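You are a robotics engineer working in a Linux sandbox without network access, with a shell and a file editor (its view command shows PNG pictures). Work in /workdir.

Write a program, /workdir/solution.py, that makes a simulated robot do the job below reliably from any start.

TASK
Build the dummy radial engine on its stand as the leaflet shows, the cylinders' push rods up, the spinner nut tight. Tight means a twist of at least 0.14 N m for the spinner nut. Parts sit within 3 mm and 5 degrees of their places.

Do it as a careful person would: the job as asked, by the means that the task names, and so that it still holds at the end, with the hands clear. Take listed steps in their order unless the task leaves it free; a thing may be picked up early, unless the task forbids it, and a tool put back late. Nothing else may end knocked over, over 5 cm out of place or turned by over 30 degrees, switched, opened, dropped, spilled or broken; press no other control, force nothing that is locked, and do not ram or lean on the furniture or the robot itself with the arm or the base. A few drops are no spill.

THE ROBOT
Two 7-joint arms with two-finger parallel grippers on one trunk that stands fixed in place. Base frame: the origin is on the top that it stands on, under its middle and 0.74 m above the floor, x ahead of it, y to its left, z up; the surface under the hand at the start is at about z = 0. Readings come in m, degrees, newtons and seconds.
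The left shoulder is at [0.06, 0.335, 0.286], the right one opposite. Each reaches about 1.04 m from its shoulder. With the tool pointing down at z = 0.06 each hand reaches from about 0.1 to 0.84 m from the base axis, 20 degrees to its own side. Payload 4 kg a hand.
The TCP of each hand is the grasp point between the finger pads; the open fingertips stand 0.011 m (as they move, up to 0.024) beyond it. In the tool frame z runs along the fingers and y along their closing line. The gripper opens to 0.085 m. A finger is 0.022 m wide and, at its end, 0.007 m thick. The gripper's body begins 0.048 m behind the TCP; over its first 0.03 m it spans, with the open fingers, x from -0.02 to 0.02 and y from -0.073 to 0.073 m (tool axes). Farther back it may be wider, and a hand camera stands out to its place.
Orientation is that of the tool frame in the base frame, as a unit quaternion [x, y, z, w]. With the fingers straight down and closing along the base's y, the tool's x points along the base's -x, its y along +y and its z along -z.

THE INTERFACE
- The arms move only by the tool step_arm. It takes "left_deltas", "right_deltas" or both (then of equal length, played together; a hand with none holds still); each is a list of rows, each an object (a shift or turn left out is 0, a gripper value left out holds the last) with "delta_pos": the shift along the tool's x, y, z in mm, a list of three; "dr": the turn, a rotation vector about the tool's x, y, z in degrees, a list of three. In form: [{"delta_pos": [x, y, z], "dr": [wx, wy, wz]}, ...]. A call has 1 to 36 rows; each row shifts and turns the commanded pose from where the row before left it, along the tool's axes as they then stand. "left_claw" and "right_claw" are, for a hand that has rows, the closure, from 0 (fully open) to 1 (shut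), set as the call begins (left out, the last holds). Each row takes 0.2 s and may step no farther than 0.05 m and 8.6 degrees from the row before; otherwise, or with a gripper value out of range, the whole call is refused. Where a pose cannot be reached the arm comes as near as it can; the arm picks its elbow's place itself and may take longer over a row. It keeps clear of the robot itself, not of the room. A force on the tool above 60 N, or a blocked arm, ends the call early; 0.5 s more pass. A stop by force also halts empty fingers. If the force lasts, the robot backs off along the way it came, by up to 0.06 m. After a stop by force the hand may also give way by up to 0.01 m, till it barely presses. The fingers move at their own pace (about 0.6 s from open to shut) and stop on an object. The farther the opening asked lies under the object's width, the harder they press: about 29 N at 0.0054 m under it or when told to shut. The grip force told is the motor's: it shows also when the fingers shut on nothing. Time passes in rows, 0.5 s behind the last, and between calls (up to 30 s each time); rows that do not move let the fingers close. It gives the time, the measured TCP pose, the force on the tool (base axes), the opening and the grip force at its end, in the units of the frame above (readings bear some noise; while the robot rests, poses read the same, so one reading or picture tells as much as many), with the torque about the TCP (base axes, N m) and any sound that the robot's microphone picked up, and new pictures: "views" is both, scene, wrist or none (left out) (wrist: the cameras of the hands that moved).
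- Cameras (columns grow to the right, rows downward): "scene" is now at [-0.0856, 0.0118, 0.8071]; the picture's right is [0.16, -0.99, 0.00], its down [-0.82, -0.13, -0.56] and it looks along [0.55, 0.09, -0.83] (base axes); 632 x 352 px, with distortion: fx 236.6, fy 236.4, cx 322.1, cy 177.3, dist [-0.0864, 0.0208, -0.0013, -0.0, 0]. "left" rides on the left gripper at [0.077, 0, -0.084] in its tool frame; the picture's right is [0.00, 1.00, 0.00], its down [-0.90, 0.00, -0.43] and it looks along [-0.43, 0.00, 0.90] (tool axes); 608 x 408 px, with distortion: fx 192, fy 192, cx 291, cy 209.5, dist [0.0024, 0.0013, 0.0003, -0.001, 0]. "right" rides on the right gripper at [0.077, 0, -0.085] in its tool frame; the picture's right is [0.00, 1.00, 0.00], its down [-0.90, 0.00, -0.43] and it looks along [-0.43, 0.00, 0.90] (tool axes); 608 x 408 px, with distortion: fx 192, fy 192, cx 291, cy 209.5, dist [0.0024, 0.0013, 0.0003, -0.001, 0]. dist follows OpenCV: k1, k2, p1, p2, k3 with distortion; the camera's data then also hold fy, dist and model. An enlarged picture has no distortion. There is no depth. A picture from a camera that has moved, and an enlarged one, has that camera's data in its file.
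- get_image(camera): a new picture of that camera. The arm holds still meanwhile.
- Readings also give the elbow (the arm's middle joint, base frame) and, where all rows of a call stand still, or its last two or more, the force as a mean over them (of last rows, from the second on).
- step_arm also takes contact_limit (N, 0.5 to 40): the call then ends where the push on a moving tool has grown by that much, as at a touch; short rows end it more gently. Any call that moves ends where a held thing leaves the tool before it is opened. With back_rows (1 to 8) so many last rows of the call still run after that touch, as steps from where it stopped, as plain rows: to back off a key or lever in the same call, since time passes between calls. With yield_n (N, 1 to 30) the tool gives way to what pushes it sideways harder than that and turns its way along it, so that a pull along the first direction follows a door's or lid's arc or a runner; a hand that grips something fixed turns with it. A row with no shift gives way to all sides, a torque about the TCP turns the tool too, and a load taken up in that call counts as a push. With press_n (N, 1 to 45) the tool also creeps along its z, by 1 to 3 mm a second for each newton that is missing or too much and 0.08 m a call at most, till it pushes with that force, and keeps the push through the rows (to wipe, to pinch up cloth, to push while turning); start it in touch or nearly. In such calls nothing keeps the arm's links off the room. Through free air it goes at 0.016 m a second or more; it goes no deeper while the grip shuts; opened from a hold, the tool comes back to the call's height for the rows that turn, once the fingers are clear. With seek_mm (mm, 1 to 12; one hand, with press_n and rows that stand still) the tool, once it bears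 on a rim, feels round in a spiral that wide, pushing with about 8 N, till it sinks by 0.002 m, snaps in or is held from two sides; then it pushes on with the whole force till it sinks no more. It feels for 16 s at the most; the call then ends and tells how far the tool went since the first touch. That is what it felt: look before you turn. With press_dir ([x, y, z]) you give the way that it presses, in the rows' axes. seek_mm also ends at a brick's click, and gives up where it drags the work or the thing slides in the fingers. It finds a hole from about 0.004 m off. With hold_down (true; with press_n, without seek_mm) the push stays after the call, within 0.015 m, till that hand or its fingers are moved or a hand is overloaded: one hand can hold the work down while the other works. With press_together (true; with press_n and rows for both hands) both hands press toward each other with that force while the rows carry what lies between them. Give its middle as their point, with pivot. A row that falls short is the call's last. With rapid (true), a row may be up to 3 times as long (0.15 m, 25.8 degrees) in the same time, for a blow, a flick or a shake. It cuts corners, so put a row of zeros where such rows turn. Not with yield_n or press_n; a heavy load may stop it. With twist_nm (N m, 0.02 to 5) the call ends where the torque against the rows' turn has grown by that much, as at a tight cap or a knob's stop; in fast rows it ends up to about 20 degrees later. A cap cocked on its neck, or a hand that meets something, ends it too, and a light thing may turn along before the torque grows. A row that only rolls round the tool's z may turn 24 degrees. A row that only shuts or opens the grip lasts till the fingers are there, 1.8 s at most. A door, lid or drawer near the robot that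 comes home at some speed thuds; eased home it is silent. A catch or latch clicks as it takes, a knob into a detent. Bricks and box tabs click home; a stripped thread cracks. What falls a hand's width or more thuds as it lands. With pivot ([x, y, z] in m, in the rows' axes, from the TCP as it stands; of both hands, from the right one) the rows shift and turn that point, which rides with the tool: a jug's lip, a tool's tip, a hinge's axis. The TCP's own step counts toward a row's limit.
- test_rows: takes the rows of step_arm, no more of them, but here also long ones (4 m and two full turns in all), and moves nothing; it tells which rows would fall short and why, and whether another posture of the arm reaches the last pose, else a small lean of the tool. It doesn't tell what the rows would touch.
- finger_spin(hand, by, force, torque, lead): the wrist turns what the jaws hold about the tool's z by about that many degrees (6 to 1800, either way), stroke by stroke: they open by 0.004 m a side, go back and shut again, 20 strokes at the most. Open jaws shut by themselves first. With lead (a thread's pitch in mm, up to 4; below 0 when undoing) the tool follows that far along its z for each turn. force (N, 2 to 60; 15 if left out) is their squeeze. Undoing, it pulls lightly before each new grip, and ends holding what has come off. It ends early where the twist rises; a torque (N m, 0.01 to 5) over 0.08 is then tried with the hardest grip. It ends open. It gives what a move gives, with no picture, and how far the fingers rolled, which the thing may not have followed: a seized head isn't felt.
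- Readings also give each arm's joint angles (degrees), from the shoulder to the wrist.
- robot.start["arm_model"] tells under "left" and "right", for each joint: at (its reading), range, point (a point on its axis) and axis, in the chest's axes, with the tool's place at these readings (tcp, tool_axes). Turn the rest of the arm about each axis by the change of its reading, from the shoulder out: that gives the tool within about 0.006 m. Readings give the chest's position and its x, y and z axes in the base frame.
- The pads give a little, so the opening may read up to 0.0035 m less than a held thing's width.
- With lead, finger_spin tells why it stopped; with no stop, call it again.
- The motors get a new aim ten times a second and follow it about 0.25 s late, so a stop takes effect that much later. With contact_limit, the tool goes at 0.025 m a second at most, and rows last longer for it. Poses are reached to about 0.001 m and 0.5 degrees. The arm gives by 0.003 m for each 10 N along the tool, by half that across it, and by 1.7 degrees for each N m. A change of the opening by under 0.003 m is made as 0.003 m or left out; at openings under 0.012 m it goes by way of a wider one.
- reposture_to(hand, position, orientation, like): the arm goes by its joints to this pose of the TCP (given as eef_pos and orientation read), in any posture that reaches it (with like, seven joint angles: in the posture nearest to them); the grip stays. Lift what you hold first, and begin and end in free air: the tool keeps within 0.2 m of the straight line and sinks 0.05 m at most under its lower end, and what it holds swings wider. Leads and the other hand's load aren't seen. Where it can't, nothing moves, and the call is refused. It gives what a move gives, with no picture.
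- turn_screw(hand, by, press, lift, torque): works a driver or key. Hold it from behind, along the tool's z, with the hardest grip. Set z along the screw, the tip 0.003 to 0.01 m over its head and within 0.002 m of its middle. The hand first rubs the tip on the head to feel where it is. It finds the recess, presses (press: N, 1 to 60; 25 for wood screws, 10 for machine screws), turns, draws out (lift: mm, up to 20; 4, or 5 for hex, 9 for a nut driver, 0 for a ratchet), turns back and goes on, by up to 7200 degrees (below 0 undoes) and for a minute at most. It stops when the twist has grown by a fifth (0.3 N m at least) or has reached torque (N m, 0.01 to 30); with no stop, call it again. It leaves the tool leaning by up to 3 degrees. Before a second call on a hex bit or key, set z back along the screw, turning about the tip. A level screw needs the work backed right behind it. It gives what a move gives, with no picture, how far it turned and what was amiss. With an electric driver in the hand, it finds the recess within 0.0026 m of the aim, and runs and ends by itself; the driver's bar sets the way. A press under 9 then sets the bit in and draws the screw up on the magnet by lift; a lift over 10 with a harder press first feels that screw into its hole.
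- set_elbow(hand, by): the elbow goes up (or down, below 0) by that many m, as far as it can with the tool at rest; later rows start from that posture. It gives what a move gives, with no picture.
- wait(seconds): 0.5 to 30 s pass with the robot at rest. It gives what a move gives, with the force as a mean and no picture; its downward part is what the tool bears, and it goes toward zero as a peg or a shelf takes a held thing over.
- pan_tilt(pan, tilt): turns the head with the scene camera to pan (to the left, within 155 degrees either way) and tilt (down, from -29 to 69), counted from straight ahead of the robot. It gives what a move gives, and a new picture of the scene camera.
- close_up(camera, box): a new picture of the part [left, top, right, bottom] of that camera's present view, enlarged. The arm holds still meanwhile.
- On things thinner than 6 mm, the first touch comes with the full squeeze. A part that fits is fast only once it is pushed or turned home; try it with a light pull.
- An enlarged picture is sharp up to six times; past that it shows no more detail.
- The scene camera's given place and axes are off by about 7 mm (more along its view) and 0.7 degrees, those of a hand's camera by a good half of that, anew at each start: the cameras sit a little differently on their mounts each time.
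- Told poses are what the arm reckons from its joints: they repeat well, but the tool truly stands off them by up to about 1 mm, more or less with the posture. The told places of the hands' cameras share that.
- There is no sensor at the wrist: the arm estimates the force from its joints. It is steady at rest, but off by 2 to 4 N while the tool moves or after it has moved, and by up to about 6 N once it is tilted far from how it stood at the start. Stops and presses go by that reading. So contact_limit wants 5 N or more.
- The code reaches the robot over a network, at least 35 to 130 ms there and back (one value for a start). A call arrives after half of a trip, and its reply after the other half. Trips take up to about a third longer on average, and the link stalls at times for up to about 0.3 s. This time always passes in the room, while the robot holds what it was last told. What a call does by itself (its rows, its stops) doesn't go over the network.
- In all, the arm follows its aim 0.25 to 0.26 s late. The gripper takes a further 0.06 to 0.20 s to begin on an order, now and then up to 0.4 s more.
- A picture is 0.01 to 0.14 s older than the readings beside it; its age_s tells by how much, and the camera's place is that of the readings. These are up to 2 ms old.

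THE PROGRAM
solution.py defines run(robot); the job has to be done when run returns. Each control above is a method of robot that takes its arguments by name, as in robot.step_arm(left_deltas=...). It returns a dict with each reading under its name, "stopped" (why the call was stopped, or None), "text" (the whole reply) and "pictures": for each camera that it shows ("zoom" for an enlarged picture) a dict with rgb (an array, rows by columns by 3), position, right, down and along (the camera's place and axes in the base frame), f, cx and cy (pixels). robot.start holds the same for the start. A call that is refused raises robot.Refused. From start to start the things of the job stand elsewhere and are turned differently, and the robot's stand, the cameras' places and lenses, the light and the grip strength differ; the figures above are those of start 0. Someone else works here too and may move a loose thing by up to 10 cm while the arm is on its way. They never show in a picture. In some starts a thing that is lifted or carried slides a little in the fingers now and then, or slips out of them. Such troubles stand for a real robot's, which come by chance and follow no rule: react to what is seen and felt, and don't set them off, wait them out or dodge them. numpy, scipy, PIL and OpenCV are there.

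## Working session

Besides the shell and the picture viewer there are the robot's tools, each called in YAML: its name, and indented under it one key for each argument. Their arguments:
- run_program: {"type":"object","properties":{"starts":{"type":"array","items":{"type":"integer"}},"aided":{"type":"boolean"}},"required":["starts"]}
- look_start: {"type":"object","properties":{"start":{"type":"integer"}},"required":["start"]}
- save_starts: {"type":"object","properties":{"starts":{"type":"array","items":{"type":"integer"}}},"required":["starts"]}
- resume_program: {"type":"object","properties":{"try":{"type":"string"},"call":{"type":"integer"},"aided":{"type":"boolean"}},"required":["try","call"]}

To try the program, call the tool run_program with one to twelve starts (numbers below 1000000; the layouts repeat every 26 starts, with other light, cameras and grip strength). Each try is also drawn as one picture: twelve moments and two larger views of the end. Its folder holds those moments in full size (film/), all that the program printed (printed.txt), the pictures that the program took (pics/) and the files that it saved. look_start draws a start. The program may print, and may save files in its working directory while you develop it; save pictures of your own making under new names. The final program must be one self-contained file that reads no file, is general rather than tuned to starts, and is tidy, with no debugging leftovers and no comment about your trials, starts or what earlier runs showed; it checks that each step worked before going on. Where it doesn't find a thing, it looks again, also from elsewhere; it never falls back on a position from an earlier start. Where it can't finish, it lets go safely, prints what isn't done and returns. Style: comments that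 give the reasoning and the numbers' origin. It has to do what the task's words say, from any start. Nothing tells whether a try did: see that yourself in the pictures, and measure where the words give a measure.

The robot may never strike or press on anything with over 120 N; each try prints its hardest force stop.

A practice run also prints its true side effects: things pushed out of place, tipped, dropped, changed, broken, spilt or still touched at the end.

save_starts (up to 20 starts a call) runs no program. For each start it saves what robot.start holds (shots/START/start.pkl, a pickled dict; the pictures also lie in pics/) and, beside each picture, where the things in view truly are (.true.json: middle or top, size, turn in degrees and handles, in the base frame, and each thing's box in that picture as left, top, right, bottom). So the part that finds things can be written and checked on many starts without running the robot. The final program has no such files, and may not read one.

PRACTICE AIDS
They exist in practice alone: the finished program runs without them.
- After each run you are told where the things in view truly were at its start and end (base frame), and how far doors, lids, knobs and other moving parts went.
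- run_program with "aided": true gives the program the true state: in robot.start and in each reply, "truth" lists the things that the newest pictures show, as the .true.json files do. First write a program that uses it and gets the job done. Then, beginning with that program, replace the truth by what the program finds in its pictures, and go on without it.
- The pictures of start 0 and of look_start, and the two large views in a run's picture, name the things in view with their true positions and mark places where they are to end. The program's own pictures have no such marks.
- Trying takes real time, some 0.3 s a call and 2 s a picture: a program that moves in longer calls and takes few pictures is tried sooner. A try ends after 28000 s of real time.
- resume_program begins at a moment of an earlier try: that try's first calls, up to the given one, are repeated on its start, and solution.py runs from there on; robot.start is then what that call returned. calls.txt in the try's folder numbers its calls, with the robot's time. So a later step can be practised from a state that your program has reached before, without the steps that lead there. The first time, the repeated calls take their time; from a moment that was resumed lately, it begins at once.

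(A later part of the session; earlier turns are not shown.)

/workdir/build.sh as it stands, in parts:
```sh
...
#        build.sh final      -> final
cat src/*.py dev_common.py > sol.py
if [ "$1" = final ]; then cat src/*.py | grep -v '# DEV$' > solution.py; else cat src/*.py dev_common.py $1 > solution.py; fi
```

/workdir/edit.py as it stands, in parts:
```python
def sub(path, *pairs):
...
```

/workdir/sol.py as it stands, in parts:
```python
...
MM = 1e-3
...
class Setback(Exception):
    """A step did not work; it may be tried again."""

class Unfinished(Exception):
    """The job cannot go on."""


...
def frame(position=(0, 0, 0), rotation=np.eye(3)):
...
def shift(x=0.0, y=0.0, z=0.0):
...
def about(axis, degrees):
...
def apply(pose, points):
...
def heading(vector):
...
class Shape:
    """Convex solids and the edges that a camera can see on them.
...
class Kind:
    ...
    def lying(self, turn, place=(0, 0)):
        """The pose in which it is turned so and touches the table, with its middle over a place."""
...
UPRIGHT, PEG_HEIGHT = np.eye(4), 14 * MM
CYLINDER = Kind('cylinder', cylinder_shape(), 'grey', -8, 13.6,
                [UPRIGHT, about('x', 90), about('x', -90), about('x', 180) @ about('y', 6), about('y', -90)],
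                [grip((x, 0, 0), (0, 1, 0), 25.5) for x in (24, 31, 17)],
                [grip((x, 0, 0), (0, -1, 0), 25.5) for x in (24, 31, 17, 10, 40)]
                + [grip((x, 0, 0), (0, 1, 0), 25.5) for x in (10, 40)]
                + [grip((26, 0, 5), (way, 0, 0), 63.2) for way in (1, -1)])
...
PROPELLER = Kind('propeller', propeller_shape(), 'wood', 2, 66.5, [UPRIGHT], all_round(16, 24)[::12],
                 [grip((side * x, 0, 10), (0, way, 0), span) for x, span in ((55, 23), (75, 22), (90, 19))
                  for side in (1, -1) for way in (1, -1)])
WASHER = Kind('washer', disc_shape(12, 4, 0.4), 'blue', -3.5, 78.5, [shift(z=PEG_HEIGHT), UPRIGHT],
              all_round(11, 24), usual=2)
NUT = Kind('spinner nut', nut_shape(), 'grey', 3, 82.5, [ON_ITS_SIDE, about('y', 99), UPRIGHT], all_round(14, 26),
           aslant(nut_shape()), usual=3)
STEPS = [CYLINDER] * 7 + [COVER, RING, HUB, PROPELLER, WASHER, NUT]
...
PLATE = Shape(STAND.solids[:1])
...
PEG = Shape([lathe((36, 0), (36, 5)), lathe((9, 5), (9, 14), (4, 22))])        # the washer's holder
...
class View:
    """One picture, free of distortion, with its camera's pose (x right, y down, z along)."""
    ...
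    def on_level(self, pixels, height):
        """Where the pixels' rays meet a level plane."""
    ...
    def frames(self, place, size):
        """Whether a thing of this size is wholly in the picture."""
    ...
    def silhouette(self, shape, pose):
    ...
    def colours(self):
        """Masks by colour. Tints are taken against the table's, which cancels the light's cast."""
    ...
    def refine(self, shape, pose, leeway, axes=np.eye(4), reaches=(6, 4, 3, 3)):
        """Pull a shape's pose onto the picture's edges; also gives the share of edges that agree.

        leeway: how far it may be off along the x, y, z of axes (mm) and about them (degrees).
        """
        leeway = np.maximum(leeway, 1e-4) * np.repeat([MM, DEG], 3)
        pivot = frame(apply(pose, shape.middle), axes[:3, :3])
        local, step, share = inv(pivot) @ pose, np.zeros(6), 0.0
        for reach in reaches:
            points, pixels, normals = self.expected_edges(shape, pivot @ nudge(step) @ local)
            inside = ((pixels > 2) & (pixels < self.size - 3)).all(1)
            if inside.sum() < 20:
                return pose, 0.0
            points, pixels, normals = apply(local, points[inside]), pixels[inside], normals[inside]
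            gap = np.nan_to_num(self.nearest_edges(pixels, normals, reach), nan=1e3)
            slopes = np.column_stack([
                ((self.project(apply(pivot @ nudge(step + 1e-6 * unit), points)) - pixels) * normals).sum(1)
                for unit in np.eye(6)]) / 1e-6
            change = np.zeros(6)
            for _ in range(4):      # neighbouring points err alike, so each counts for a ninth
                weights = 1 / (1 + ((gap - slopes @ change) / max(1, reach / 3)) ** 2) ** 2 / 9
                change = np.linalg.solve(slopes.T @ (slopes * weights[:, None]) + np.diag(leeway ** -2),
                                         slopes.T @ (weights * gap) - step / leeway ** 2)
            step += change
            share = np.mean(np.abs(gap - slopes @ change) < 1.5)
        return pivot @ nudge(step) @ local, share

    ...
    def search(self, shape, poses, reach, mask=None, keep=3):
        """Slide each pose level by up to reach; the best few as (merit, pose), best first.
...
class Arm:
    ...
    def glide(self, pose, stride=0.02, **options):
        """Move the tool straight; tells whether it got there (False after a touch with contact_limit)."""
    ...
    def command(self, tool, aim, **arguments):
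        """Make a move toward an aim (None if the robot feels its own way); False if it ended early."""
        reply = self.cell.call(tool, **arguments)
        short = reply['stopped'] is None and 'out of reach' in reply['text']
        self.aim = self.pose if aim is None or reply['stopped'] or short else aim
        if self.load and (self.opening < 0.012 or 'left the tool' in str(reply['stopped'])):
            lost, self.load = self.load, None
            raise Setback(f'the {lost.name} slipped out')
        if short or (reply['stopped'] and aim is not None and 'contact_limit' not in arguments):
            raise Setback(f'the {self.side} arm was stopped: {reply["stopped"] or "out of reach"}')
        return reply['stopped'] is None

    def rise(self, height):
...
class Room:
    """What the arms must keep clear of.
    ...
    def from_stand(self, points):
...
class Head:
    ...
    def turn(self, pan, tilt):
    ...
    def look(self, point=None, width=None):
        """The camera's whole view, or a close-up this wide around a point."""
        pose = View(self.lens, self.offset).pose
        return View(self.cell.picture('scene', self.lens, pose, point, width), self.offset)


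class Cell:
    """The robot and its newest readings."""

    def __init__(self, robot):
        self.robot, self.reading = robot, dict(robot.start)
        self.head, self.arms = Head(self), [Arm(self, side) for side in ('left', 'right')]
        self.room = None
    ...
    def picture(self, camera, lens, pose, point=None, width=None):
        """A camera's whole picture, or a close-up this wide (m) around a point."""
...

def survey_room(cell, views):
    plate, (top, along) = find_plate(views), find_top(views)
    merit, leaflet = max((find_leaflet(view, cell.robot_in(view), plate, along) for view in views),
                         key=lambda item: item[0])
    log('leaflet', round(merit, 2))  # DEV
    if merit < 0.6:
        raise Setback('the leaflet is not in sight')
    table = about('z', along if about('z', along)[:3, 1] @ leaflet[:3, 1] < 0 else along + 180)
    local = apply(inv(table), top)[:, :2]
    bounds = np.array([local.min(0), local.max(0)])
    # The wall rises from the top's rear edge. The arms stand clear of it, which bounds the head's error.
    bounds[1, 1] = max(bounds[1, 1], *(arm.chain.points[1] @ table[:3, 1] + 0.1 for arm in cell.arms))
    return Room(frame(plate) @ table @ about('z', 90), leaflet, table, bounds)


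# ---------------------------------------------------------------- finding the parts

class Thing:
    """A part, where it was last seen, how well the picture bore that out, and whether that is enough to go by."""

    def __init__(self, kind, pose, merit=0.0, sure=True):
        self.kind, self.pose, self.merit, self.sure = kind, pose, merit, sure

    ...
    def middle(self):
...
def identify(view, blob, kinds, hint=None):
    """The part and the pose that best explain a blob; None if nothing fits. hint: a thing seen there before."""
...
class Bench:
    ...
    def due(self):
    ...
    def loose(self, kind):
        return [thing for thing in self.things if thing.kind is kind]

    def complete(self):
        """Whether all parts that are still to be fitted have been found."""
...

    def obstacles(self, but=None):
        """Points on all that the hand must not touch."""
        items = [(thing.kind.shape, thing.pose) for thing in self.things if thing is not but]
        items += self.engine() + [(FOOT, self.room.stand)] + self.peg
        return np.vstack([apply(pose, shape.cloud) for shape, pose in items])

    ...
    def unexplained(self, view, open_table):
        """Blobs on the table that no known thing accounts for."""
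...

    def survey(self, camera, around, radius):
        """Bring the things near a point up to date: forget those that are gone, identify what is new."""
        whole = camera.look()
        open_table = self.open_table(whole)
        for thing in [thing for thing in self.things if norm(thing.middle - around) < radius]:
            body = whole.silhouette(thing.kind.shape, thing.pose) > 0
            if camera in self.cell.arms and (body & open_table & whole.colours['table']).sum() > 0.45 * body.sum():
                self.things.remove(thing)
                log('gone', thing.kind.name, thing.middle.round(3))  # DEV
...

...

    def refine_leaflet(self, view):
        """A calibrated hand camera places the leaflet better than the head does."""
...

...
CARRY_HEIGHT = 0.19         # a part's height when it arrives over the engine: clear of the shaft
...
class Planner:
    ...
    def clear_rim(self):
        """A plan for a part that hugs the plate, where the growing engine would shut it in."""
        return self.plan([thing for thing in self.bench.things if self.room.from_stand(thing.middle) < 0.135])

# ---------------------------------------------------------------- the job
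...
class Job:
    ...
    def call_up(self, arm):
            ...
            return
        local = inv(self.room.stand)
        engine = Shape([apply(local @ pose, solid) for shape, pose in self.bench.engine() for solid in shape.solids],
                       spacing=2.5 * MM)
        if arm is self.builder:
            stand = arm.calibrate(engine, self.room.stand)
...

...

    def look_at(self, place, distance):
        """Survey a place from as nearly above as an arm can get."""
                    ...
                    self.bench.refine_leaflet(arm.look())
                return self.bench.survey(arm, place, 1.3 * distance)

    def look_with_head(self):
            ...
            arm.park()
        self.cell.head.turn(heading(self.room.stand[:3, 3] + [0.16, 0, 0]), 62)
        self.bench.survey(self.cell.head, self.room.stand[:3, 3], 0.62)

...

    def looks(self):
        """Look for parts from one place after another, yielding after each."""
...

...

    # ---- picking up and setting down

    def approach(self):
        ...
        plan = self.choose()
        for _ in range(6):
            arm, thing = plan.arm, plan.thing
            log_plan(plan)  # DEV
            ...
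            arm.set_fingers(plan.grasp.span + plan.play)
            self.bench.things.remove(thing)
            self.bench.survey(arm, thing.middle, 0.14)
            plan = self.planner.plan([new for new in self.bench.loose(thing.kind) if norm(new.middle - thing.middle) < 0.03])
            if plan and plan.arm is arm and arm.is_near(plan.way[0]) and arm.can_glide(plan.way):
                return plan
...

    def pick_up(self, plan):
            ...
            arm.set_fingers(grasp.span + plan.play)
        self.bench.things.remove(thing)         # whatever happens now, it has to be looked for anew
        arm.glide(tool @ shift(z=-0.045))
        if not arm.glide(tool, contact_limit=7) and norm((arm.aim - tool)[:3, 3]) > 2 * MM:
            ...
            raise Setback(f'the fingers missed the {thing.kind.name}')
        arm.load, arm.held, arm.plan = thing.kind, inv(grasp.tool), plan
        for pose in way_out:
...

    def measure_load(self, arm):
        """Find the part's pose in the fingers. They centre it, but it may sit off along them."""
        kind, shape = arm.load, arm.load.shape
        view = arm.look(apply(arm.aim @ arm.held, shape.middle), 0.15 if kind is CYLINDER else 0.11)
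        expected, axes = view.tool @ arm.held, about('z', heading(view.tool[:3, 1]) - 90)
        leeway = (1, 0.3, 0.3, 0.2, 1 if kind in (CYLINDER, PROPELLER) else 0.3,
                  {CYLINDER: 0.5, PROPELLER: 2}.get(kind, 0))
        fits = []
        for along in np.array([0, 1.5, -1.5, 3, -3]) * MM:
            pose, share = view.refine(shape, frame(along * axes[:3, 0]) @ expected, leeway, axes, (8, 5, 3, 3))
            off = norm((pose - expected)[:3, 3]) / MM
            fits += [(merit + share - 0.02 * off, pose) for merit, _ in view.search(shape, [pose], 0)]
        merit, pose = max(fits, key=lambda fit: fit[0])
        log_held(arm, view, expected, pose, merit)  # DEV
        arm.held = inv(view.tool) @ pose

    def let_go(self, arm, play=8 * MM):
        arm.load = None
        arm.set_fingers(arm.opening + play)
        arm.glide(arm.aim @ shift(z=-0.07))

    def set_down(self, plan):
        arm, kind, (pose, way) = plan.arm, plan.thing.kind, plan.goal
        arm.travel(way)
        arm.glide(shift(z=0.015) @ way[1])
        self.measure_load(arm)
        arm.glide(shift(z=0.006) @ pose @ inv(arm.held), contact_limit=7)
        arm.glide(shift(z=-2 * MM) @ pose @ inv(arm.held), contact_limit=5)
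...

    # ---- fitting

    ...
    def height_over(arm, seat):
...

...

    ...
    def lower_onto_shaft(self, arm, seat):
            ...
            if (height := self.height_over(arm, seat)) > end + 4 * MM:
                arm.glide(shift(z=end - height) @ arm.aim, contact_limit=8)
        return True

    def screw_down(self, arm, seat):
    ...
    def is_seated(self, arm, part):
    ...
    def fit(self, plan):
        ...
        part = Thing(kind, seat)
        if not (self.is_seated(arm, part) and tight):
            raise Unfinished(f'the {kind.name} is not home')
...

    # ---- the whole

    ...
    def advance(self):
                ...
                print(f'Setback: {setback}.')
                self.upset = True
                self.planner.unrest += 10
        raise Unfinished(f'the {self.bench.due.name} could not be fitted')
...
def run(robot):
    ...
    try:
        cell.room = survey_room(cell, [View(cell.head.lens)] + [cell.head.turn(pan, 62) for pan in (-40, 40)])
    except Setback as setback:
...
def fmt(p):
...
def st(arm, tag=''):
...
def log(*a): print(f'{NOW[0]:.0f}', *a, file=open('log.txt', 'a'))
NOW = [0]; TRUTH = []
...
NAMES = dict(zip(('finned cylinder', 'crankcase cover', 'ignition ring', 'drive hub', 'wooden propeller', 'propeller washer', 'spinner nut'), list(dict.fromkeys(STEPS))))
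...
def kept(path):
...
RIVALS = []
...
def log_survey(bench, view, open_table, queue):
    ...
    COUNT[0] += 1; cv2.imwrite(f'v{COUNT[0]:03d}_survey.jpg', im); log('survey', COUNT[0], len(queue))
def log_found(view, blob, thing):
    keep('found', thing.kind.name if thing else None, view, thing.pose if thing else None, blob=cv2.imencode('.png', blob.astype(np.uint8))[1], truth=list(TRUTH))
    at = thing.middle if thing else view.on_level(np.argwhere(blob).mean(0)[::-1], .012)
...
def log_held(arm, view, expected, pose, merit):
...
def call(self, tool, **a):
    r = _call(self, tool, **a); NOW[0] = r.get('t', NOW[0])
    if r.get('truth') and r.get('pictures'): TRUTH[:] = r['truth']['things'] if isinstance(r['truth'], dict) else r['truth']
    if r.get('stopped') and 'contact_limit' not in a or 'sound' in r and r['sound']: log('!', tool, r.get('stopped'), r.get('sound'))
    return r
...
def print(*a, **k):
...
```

```bash
cd /workdir && python - <<'EOF'
from edit import sub
sub('a_head.py', '''class Unfinished(Exception):''', '''class Slip(Setback):
    """A part has left the fingers."""

    def __init__(self, kind, place):
        super().__init__(f'the {kind.name} slipped out')
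        self.kind, self.place = kind, place


class Unfinished(Exception):''')
sub('d_arm.py', "            raise Setback(f'the {lost.name} slipped out')", "            raise Slip(lost, self.aim[:3, 3])")
sub('e_cell.py', '''        return View(self.cell.picture('scene', self.lens, pose, point, width), self.offset)
''', '''        return View(self.cell.picture('scene', self.lens, pose, point, width), self.offset)

    def align(self, engine, stand):
        """Turn to the stand, and take the offset from where it appears. The mast's top is 0.16 m behind the origin."""
        self.turn(heading(stand[:3, 3] + [0.16, 0, 0]), 62)
        for merit, pose in self.look(stand[:3, 3], 0.4).search(engine, [stand], 0.04, keep=1):
            self.offset = self.offset + (stand - pose)[:3, 3]
            log('head', round(merit, 2), (self.offset / MM).round(1))  # DEV
''')
sub('f_survey.py',
 'def survey_room(cell, views):\n', 'def room_in(cell, views):\n',
 '''    return Room(frame(plate) @ table @ about('z', 90), leaflet, table, bounds)
''', '''    return Room(frame(plate) @ table @ about('z', 90), leaflet, table, bounds)


def survey_room(cell):
    """Look left and right of the arms; if that does not do, farther round and farther out as well."""
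    views = [View(cell.head.lens)] + [cell.head.turn(pan, 62) for pan in (-40, 40)]
    with suppress(Setback):
        return room_in(cell, views)
    return room_in(cell, views + [cell.head.turn(pan, 45) for pan in (75, 25, -25, -75)])
''',
 'if thing.kind is kind]', 'if thing.kind is kind and thing.sure]',
 '''    def obstacles(self, but=None):''', '''    def engine_shape(self):
        local = inv(self.room.stand)
        return Shape([apply(local @ pose, solid) for shape, pose in self.engine() for solid in shape.solids],
                     spacing=2.5 * MM)

    def obstacles(self, but=None):''',
 ('    def survey(self, camera', '    def refine_leaflet'), '''    def survey(self, camera, around, radius, again=None):
        """Bring the things near a point up to date: forget those that are gone, identify what is new.

        again: a known thing that is to be made out anew.
        """
        whole = camera.look()
        open_table = self.open_table(whole)
        for thing in [thing for thing in self.things if norm(thing.middle - around) < radius]:
            body = whole.silhouette(thing.kind.shape, thing.pose) > 0
            bare = (body & open_table & whole.colours['table']).sum() > 0.45 * body.sum()
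            if thing is again or bare and whole.tool is not None:
                self.things.remove(thing)
                if thing is not again: log('gone', thing.kind.name, thing.middle.round(3))  # DEV
        queue = sorted((blob[1:] for blob in self.unexplained(whole, open_table) if norm(blob[1] - around) < radius),
                       key=lambda blob: norm(blob[0] - around))
        log_survey(self, whole, open_table, queue)  # DEV
        while queue:
            place, size = queue.pop(0)
            view = camera.look(place, max(0.16, 2 * size, 0.6 * norm(place - whole.eye)))
            self.read(view, place, around, radius, again)
            queue = [blob for blob in queue if not view.frames(*blob)]

    def read(self, view, target, around, radius, hint):
        """Identify the new blobs in a close-up; one of parts that touch falls apart in a second round."""
        open_table, tried = self.open_table(view), []
        view.screens.append((PLATE, self.room.stand))
        while fresh := [blob for blob in self.unexplained(view, open_table) if norm(blob[1] - around) < radius
                        and (view.frames(*blob[1:]) or norm(blob[1] - target) < 0.03)
                        and all(norm(blob[1] - place) > 5 * MM for place in tried)]:
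            blob, place, _ = min(fresh, key=lambda blob: norm(blob[1] - target))
            tried.append(place)
            thing = identify(view, blob, dict.fromkeys(STEPS[len(self.fitted):]), hint)
            log_found(view, blob, thing, hint)  # DEV
            self.strangers = [old for old in self.strangers if norm(old[0] - place) > 0.03]
            if thing is None:
                self.strangers.append((place, view.on_level(np.argwhere(blob)[::10, ::-1], 0.012)))
                continue
            # Only a hand's camera is exact, and a half hidden part may pass for another with a merit up to 1.9.
            aimed_at = hint is not None and norm(thing.middle - hint.middle) < 0.03
            thing.sure = view.tool is not None and (thing.merit > 1.9 or aimed_at)
            same = [old for old in self.things if norm(old.middle - thing.middle) < 0.024]
            if thing.sure or not any(old.sure for old in same):
                self.things = [old for old in self.things if old not in same] + [thing]
            if thing.sure and thing.kind is WASHER and thing.pose[2, 3] > 0.01:
                self.peg = [(PEG, frame(thing.pose[:3, 3] * [1, 1, 0]))]

''')
sub('g_plan.py', '''        return self.plan([thing for thing in self.bench.things if self.room.from_stand(thing.middle) < 0.135])
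''', '''        if self.bench.due is not CYLINDER or self.unrest > 20:
            return None
        return self.plan([thing for thing in self.bench.things if thing.sure and self.room.from_stand(thing.middle) < 0.135])
''')
sub('h_job.py',
 '''        local = inv(self.room.stand)
        engine = Shape([apply(local @ pose, solid) for shape, pose in self.bench.engine() for solid in shape.solids],
                       spacing=2.5 * MM)
''', '''        engine = self.bench.engine_shape()
''',
 'def look_at(self, place, distance):', 'def look_at(self, place, distance, again=None):',
 'return self.bench.survey(arm, place, 1.3 * distance)', 'return self.bench.survey(arm, place, 1.3 * distance, again)',
 "        self.cell.head.turn(heading(self.room.stand[:3, 3] + [0.16, 0, 0]), 62)\n", "        self.cell.head.align(self.bench.engine_shape(), self.room.stand)\n",
 ('    def looks(self):', '    # ---- picking up'), '''    def look_closer(self):
        """Make sure of the doubtful things, for as long as a part is missing."""
        for thing in [thing for thing in self.bench.things if not thing.sure]:
            if thing in self.bench.things and not self.bench.complete():
                with suppress(Setback):
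                    self.look_at(thing.middle, 0.24, thing)

    def looks(self):
        """Look for parts from one place after another, yielding after each."""
        stand = self.room.stand[:3, 3]
        looks = [partial(self.look_at, stand, 0.48), self.look_with_head, self.look_at_strangers]
        for aside in (0.3, -0.1), (-0.3, -0.1), (0, -0.2), (0.4, 0.25), (-0.4, 0.25):
            looks += [partial(self.look_at, stand + self.room.table[:3, :2] @ aside, 0.45)]
        for look in looks + [self.look_at_strangers]:
            with suppress(Setback):
                look()
            self.look_closer()
            yield

    def choose(self):
        self.look_closer()
        for _ in chain([None], self.looks()):
            if plan := self.planner.clear_rim() or self.planner.plan(self.bench.loose(self.bench.due)):
                return plan
        raise Unfinished(f'no {self.bench.due.name} can be found and reached')

''',
 '''        for _ in range(6):
            arm, thing''', '''        for _ in range(4):
            arm, thing''',
 '''            self.bench.things.remove(thing)
            self.bench.survey(arm, thing.middle, 0.14)
            plan = self.planner.plan([new for new in self.bench.loose(thing.kind) if norm(new.middle - thing.middle) < 0.03])
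''', '''            self.bench.survey(arm, thing.middle, 0.14, again=thing)
            plan = self.planner.plan([new for new in self.bench.loose(thing.kind) if norm(new.middle - thing.middle) < 0.03])
''',
 "        self.bench.things.remove(thing)         # whatever happens now, it has to be looked for anew\n",
 "        thing.sure = False          # if the fingers miss it, it has to be looked at anew\n",
 "        arm.load, arm.held, arm.plan = thing.kind", "        self.bench.things.remove(thing)\n        arm.load, arm.held, arm.plan = thing.kind",
 ('    def measure_load', '    def let_go'), '''    def measure_load(self, arm):
        """Find the part's pose in the fingers, and tell whether that worked.

        They centre it, but it may sit off along them. A true fit has a merit over 1.1, a wrong one about 0.6.
        """
        kind, shape = arm.load, arm.load.shape
        view = arm.look(apply(arm.aim @ arm.held, shape.middle), 0.15 if kind is CYLINDER else 0.11)
        expected, axes = view.tool @ arm.held, about('z', heading(view.tool[:3, 1]) - 90)
        leeway = (1, 0.3, 0.3, 0.2, 1 if kind in (CYLINDER, PROPELLER) else 0.3,
                  {CYLINDER: 0.5, PROPELLER: 2}.get(kind, 0))
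        fits = []
        for along in np.arange(-12, 12.1, 1.5) * MM:
            pose, share = view.refine(shape, frame(along * axes[:3, 0]) @ expected, leeway, axes, (8, 5, 3, 3))
            off = norm((pose - expected)[:3, 3]) / MM
            fits += [(merit + share - 0.02 * off, pose) for merit, _ in view.search(shape, [pose], 0)]
        merit, pose = max(fits, key=lambda fit: fit[0], default=(0, expected))
        log_held(arm, view, expected, pose, merit)  # DEV
        if merit > 0.9:
            arm.held = inv(view.tool) @ pose
        return merit > 0.9

''',
 ('        arm.glide(shift(z=0.015) @ way[1])', '    # ---- fitting'), '''        arm.glide(shift(z=0.035) @ way[1])
        known = self.measure_load(arm)
        if arm.glide(shift(z=0.006) @ pose @ inv(arm.held), contact_limit=8):
            arm.glide(shift(z=-2 * MM) @ pose @ inv(arm.held), contact_limit=5)
        st(arm, 'set down')  # DEV
        if known and self.height_over(arm, pose) > 0.012:
            raise Setback(f'something lies where the {kind.name} was to be put down')
        self.bench.things.append(Thing(kind, pose, 2, sure=known))
        self.let_go(arm, 12 * MM)

''',
 '''                arm.glide(shift(z=end - height) @ arm.aim, contact_limit=8)
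        return True
''', '''                arm.glide(shift(z=end - height) @ arm.aim, contact_limit=8)
        return kind is NUT or self.height_over(arm, seat) < end + 5.5 * MM
''',
 '''            self.measure_load(arm)
            went_in''', '''            if not self.measure_load(arm):
                raise Setback(f'the {kind.name} sits askew in the fingers')
            went_in''',
 ('        if not (self.is_seated(arm, part) and tight):', '    # ---- the whole'), '''        seated = self.is_seated(arm, part)
        arm.rise(max(0.03, CARRY_HEIGHT + 0.01 - arm.aim[2, 3]))
        if not (seated or self.is_seated(arm, part)) or not tight:
            raise Unfinished(f'the {kind.name} is not home')
        self.bench.fitted.append(part)
        if kind is PROPELLER:
            self.room.posts.append((0.118, 0.125))

''',
 '''                self.upset = True
''', '''                if isinstance(setback, Slip):
                    self.bench.things.append(Thing(setback.kind, setback.kind.lying(UPRIGHT, setback.place), sure=False))
                self.upset = True
''',
 'survey_room(cell, [View(cell.head.lens)] + [cell.head.turn(pan, 62) for pan in (-40, 40)])', 'survey_room(cell)')
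s=open('dev_common.py').read()
s=s.replace("def log_found(view, blob, thing):","def log_found(view, blob, thing, hint=None):").replace("astype(np.uint8))[1], truth=list(TRUTH))","astype(np.uint8))[1], truth=list(TRUTH), hint=hint and (hint.kind.name, hint.pose, hint.sure))")
s=s.replace("    if r.get('truth') and","    if NOW[0] > 1350: raise RuntimeError('dev cutoff')\n    if r.get('truth') and")
s=s.replace("log('!', tool, r.get('stopped'), r.get('sound'))","log('!', tool, r.get('stopped'), r.get('sound'), [(a.aim[:3, 3].round(3), a.pose[:3, 3].round(3), round(a.opening, 3), a.load.name) for a in self.arms if a.load])")
open('dev_common.py','w').write(s)
EOF
./build.sh && cat > t_id2.py <<'EOF'
from sol import *
import glob,time,sys
def truth_of(d,p):
    c=[t for t in d['truth'] if t['name'] in NAMES]
    return min(c,key=lambda t:norm(np.array(t['centre'])-p))
for run,n,m in (('019_start12',91,88),('019_start4',107,None),('019_start2',None,None)):
    if n is None: continue
    v,d=kept(glob.glob(f'runs/{run}/k{n:03d}_*')[0]); blob=cv2.imdecode(d['blob'],0)>0
    hint=None
    if m:
        _,e=kept(glob.glob(f'runs/{run}/k{m:03d}_*')[0]); hint=Thing(e['kind'],e['guess'],2)
    t0=time.time(); th=identify(v,blob,dict.fromkeys(STEPS),hint)
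    print(run,n,th and (th.kind.name,round(th.merit,2),((th.middle-truth_of(d,th.middle)['centre'])/MM).round(1),heading(th.pose[:3,0])),RIVALS,time.time()-t0)
for f in sorted(glob.glob('runs/019*/k*_found.pkl')):
    d=pickle.load(open(f,'rb'))
    if d['name']=='propeller' and norm(d['pose'][:3,3]-d['guess'][:3,3])<0.3 and int(f.split('/k')[1].split('_')[0])<140:
        v,d=kept(f); th=identify(v,cv2.imdecode(d['blob'],0)>0,dict.fromkeys(STEPS))
        print(f,th and (th.kind.name,round(th.merit,2),((th.middle-truth_of(d,th.middle)['centre'])/MM).round(1)),((apply(d['guess'],PROPELLER.shape.middle)-truth_of(d,d['guess'][:3,3])['centre'])/MM).round(1))
for run,n in (('019_start4',108),):
    v,d=kept(glob.glob(f'runs/{run}/k{n:03d}_*')[0])
    class A:
        load=d['kind']; aim=v.tool; held=inv(v.tool)@d['guess']; opening=.024
        def look(self,*a): return v
    import sol
    sol.log_held=lambda arm,view,e,p,m: print(m,fmt(inv(e)@p))
    t0=time.time(); Job.measure_load(None,A()); print(time.time()-t0)
EOF
OMP_NUM_THREADS=1 python t_id2.py
```

```text
019_start12 91 ('cylinder', np.float64(1.61), array([-1.9,  0.2,  0.4]), np.float64(-40.454751530874894)) [('cyl', 2.51), ('spi', 2.33), ('spi', 2.3)] 1.8791370391845703
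019_start4 107 ('propeller', np.float64(2.35), array([ 0.3,  0.2, -0. ]), np.float64(156.08472311884694)) [('pro', 3.25), ('cyl', 1.74)] 1.446519374847412
runs/019_start17/k086_found.pkl ('propeller', np.float64(2.33), array([ 0.2, -0.5,  0. ])) [9.  0.1 0. ]
runs/019_start19/k030_found.pkl ('propeller', np.float64(1.93), array([ 0.2, -0.1, -0. ])) [ 0.2 -0.1 -0. ]
runs/019_start19/k106_found.pkl ('propeller', np.float64(2.34), array([ 0.3, -0.4, -0. ])) [12.9 -1.8  0. ]
runs/019_start2/k120_found.pkl ('propeller', np.float64(2.37), array([ 0.1, -0.8,  0. ])) [6.4 5.8 0. ]
runs/019_start2/k124_found.pkl ('propeller', np.float64(2.41), array([-0.5, -0.9, -0. ])) [5.5 4.8 0. ]
runs/019_start4/k020_found.pkl ('propeller', np.float64(2.24), array([ 0.1, -0.1, -0. ])) [ 0.1 -0.1 -0. ]
runs/019_start4/k037_found.pkl ('propeller', np.float64(2.25), array([ 0.4, -0.3, -0. ])) [ 0.4 -0.3 -0. ]
runs/019_start4/k107_found.pkl ('propeller', np.float64(2.35), array([ 0.3,  0.2, -0. ])) [ 8.  -4.8  0. ]
0.990993614074445 [[ 8.65 -0.01  0.  ] [-0.01  0.04  0.27]]
0.27628159523010254
```

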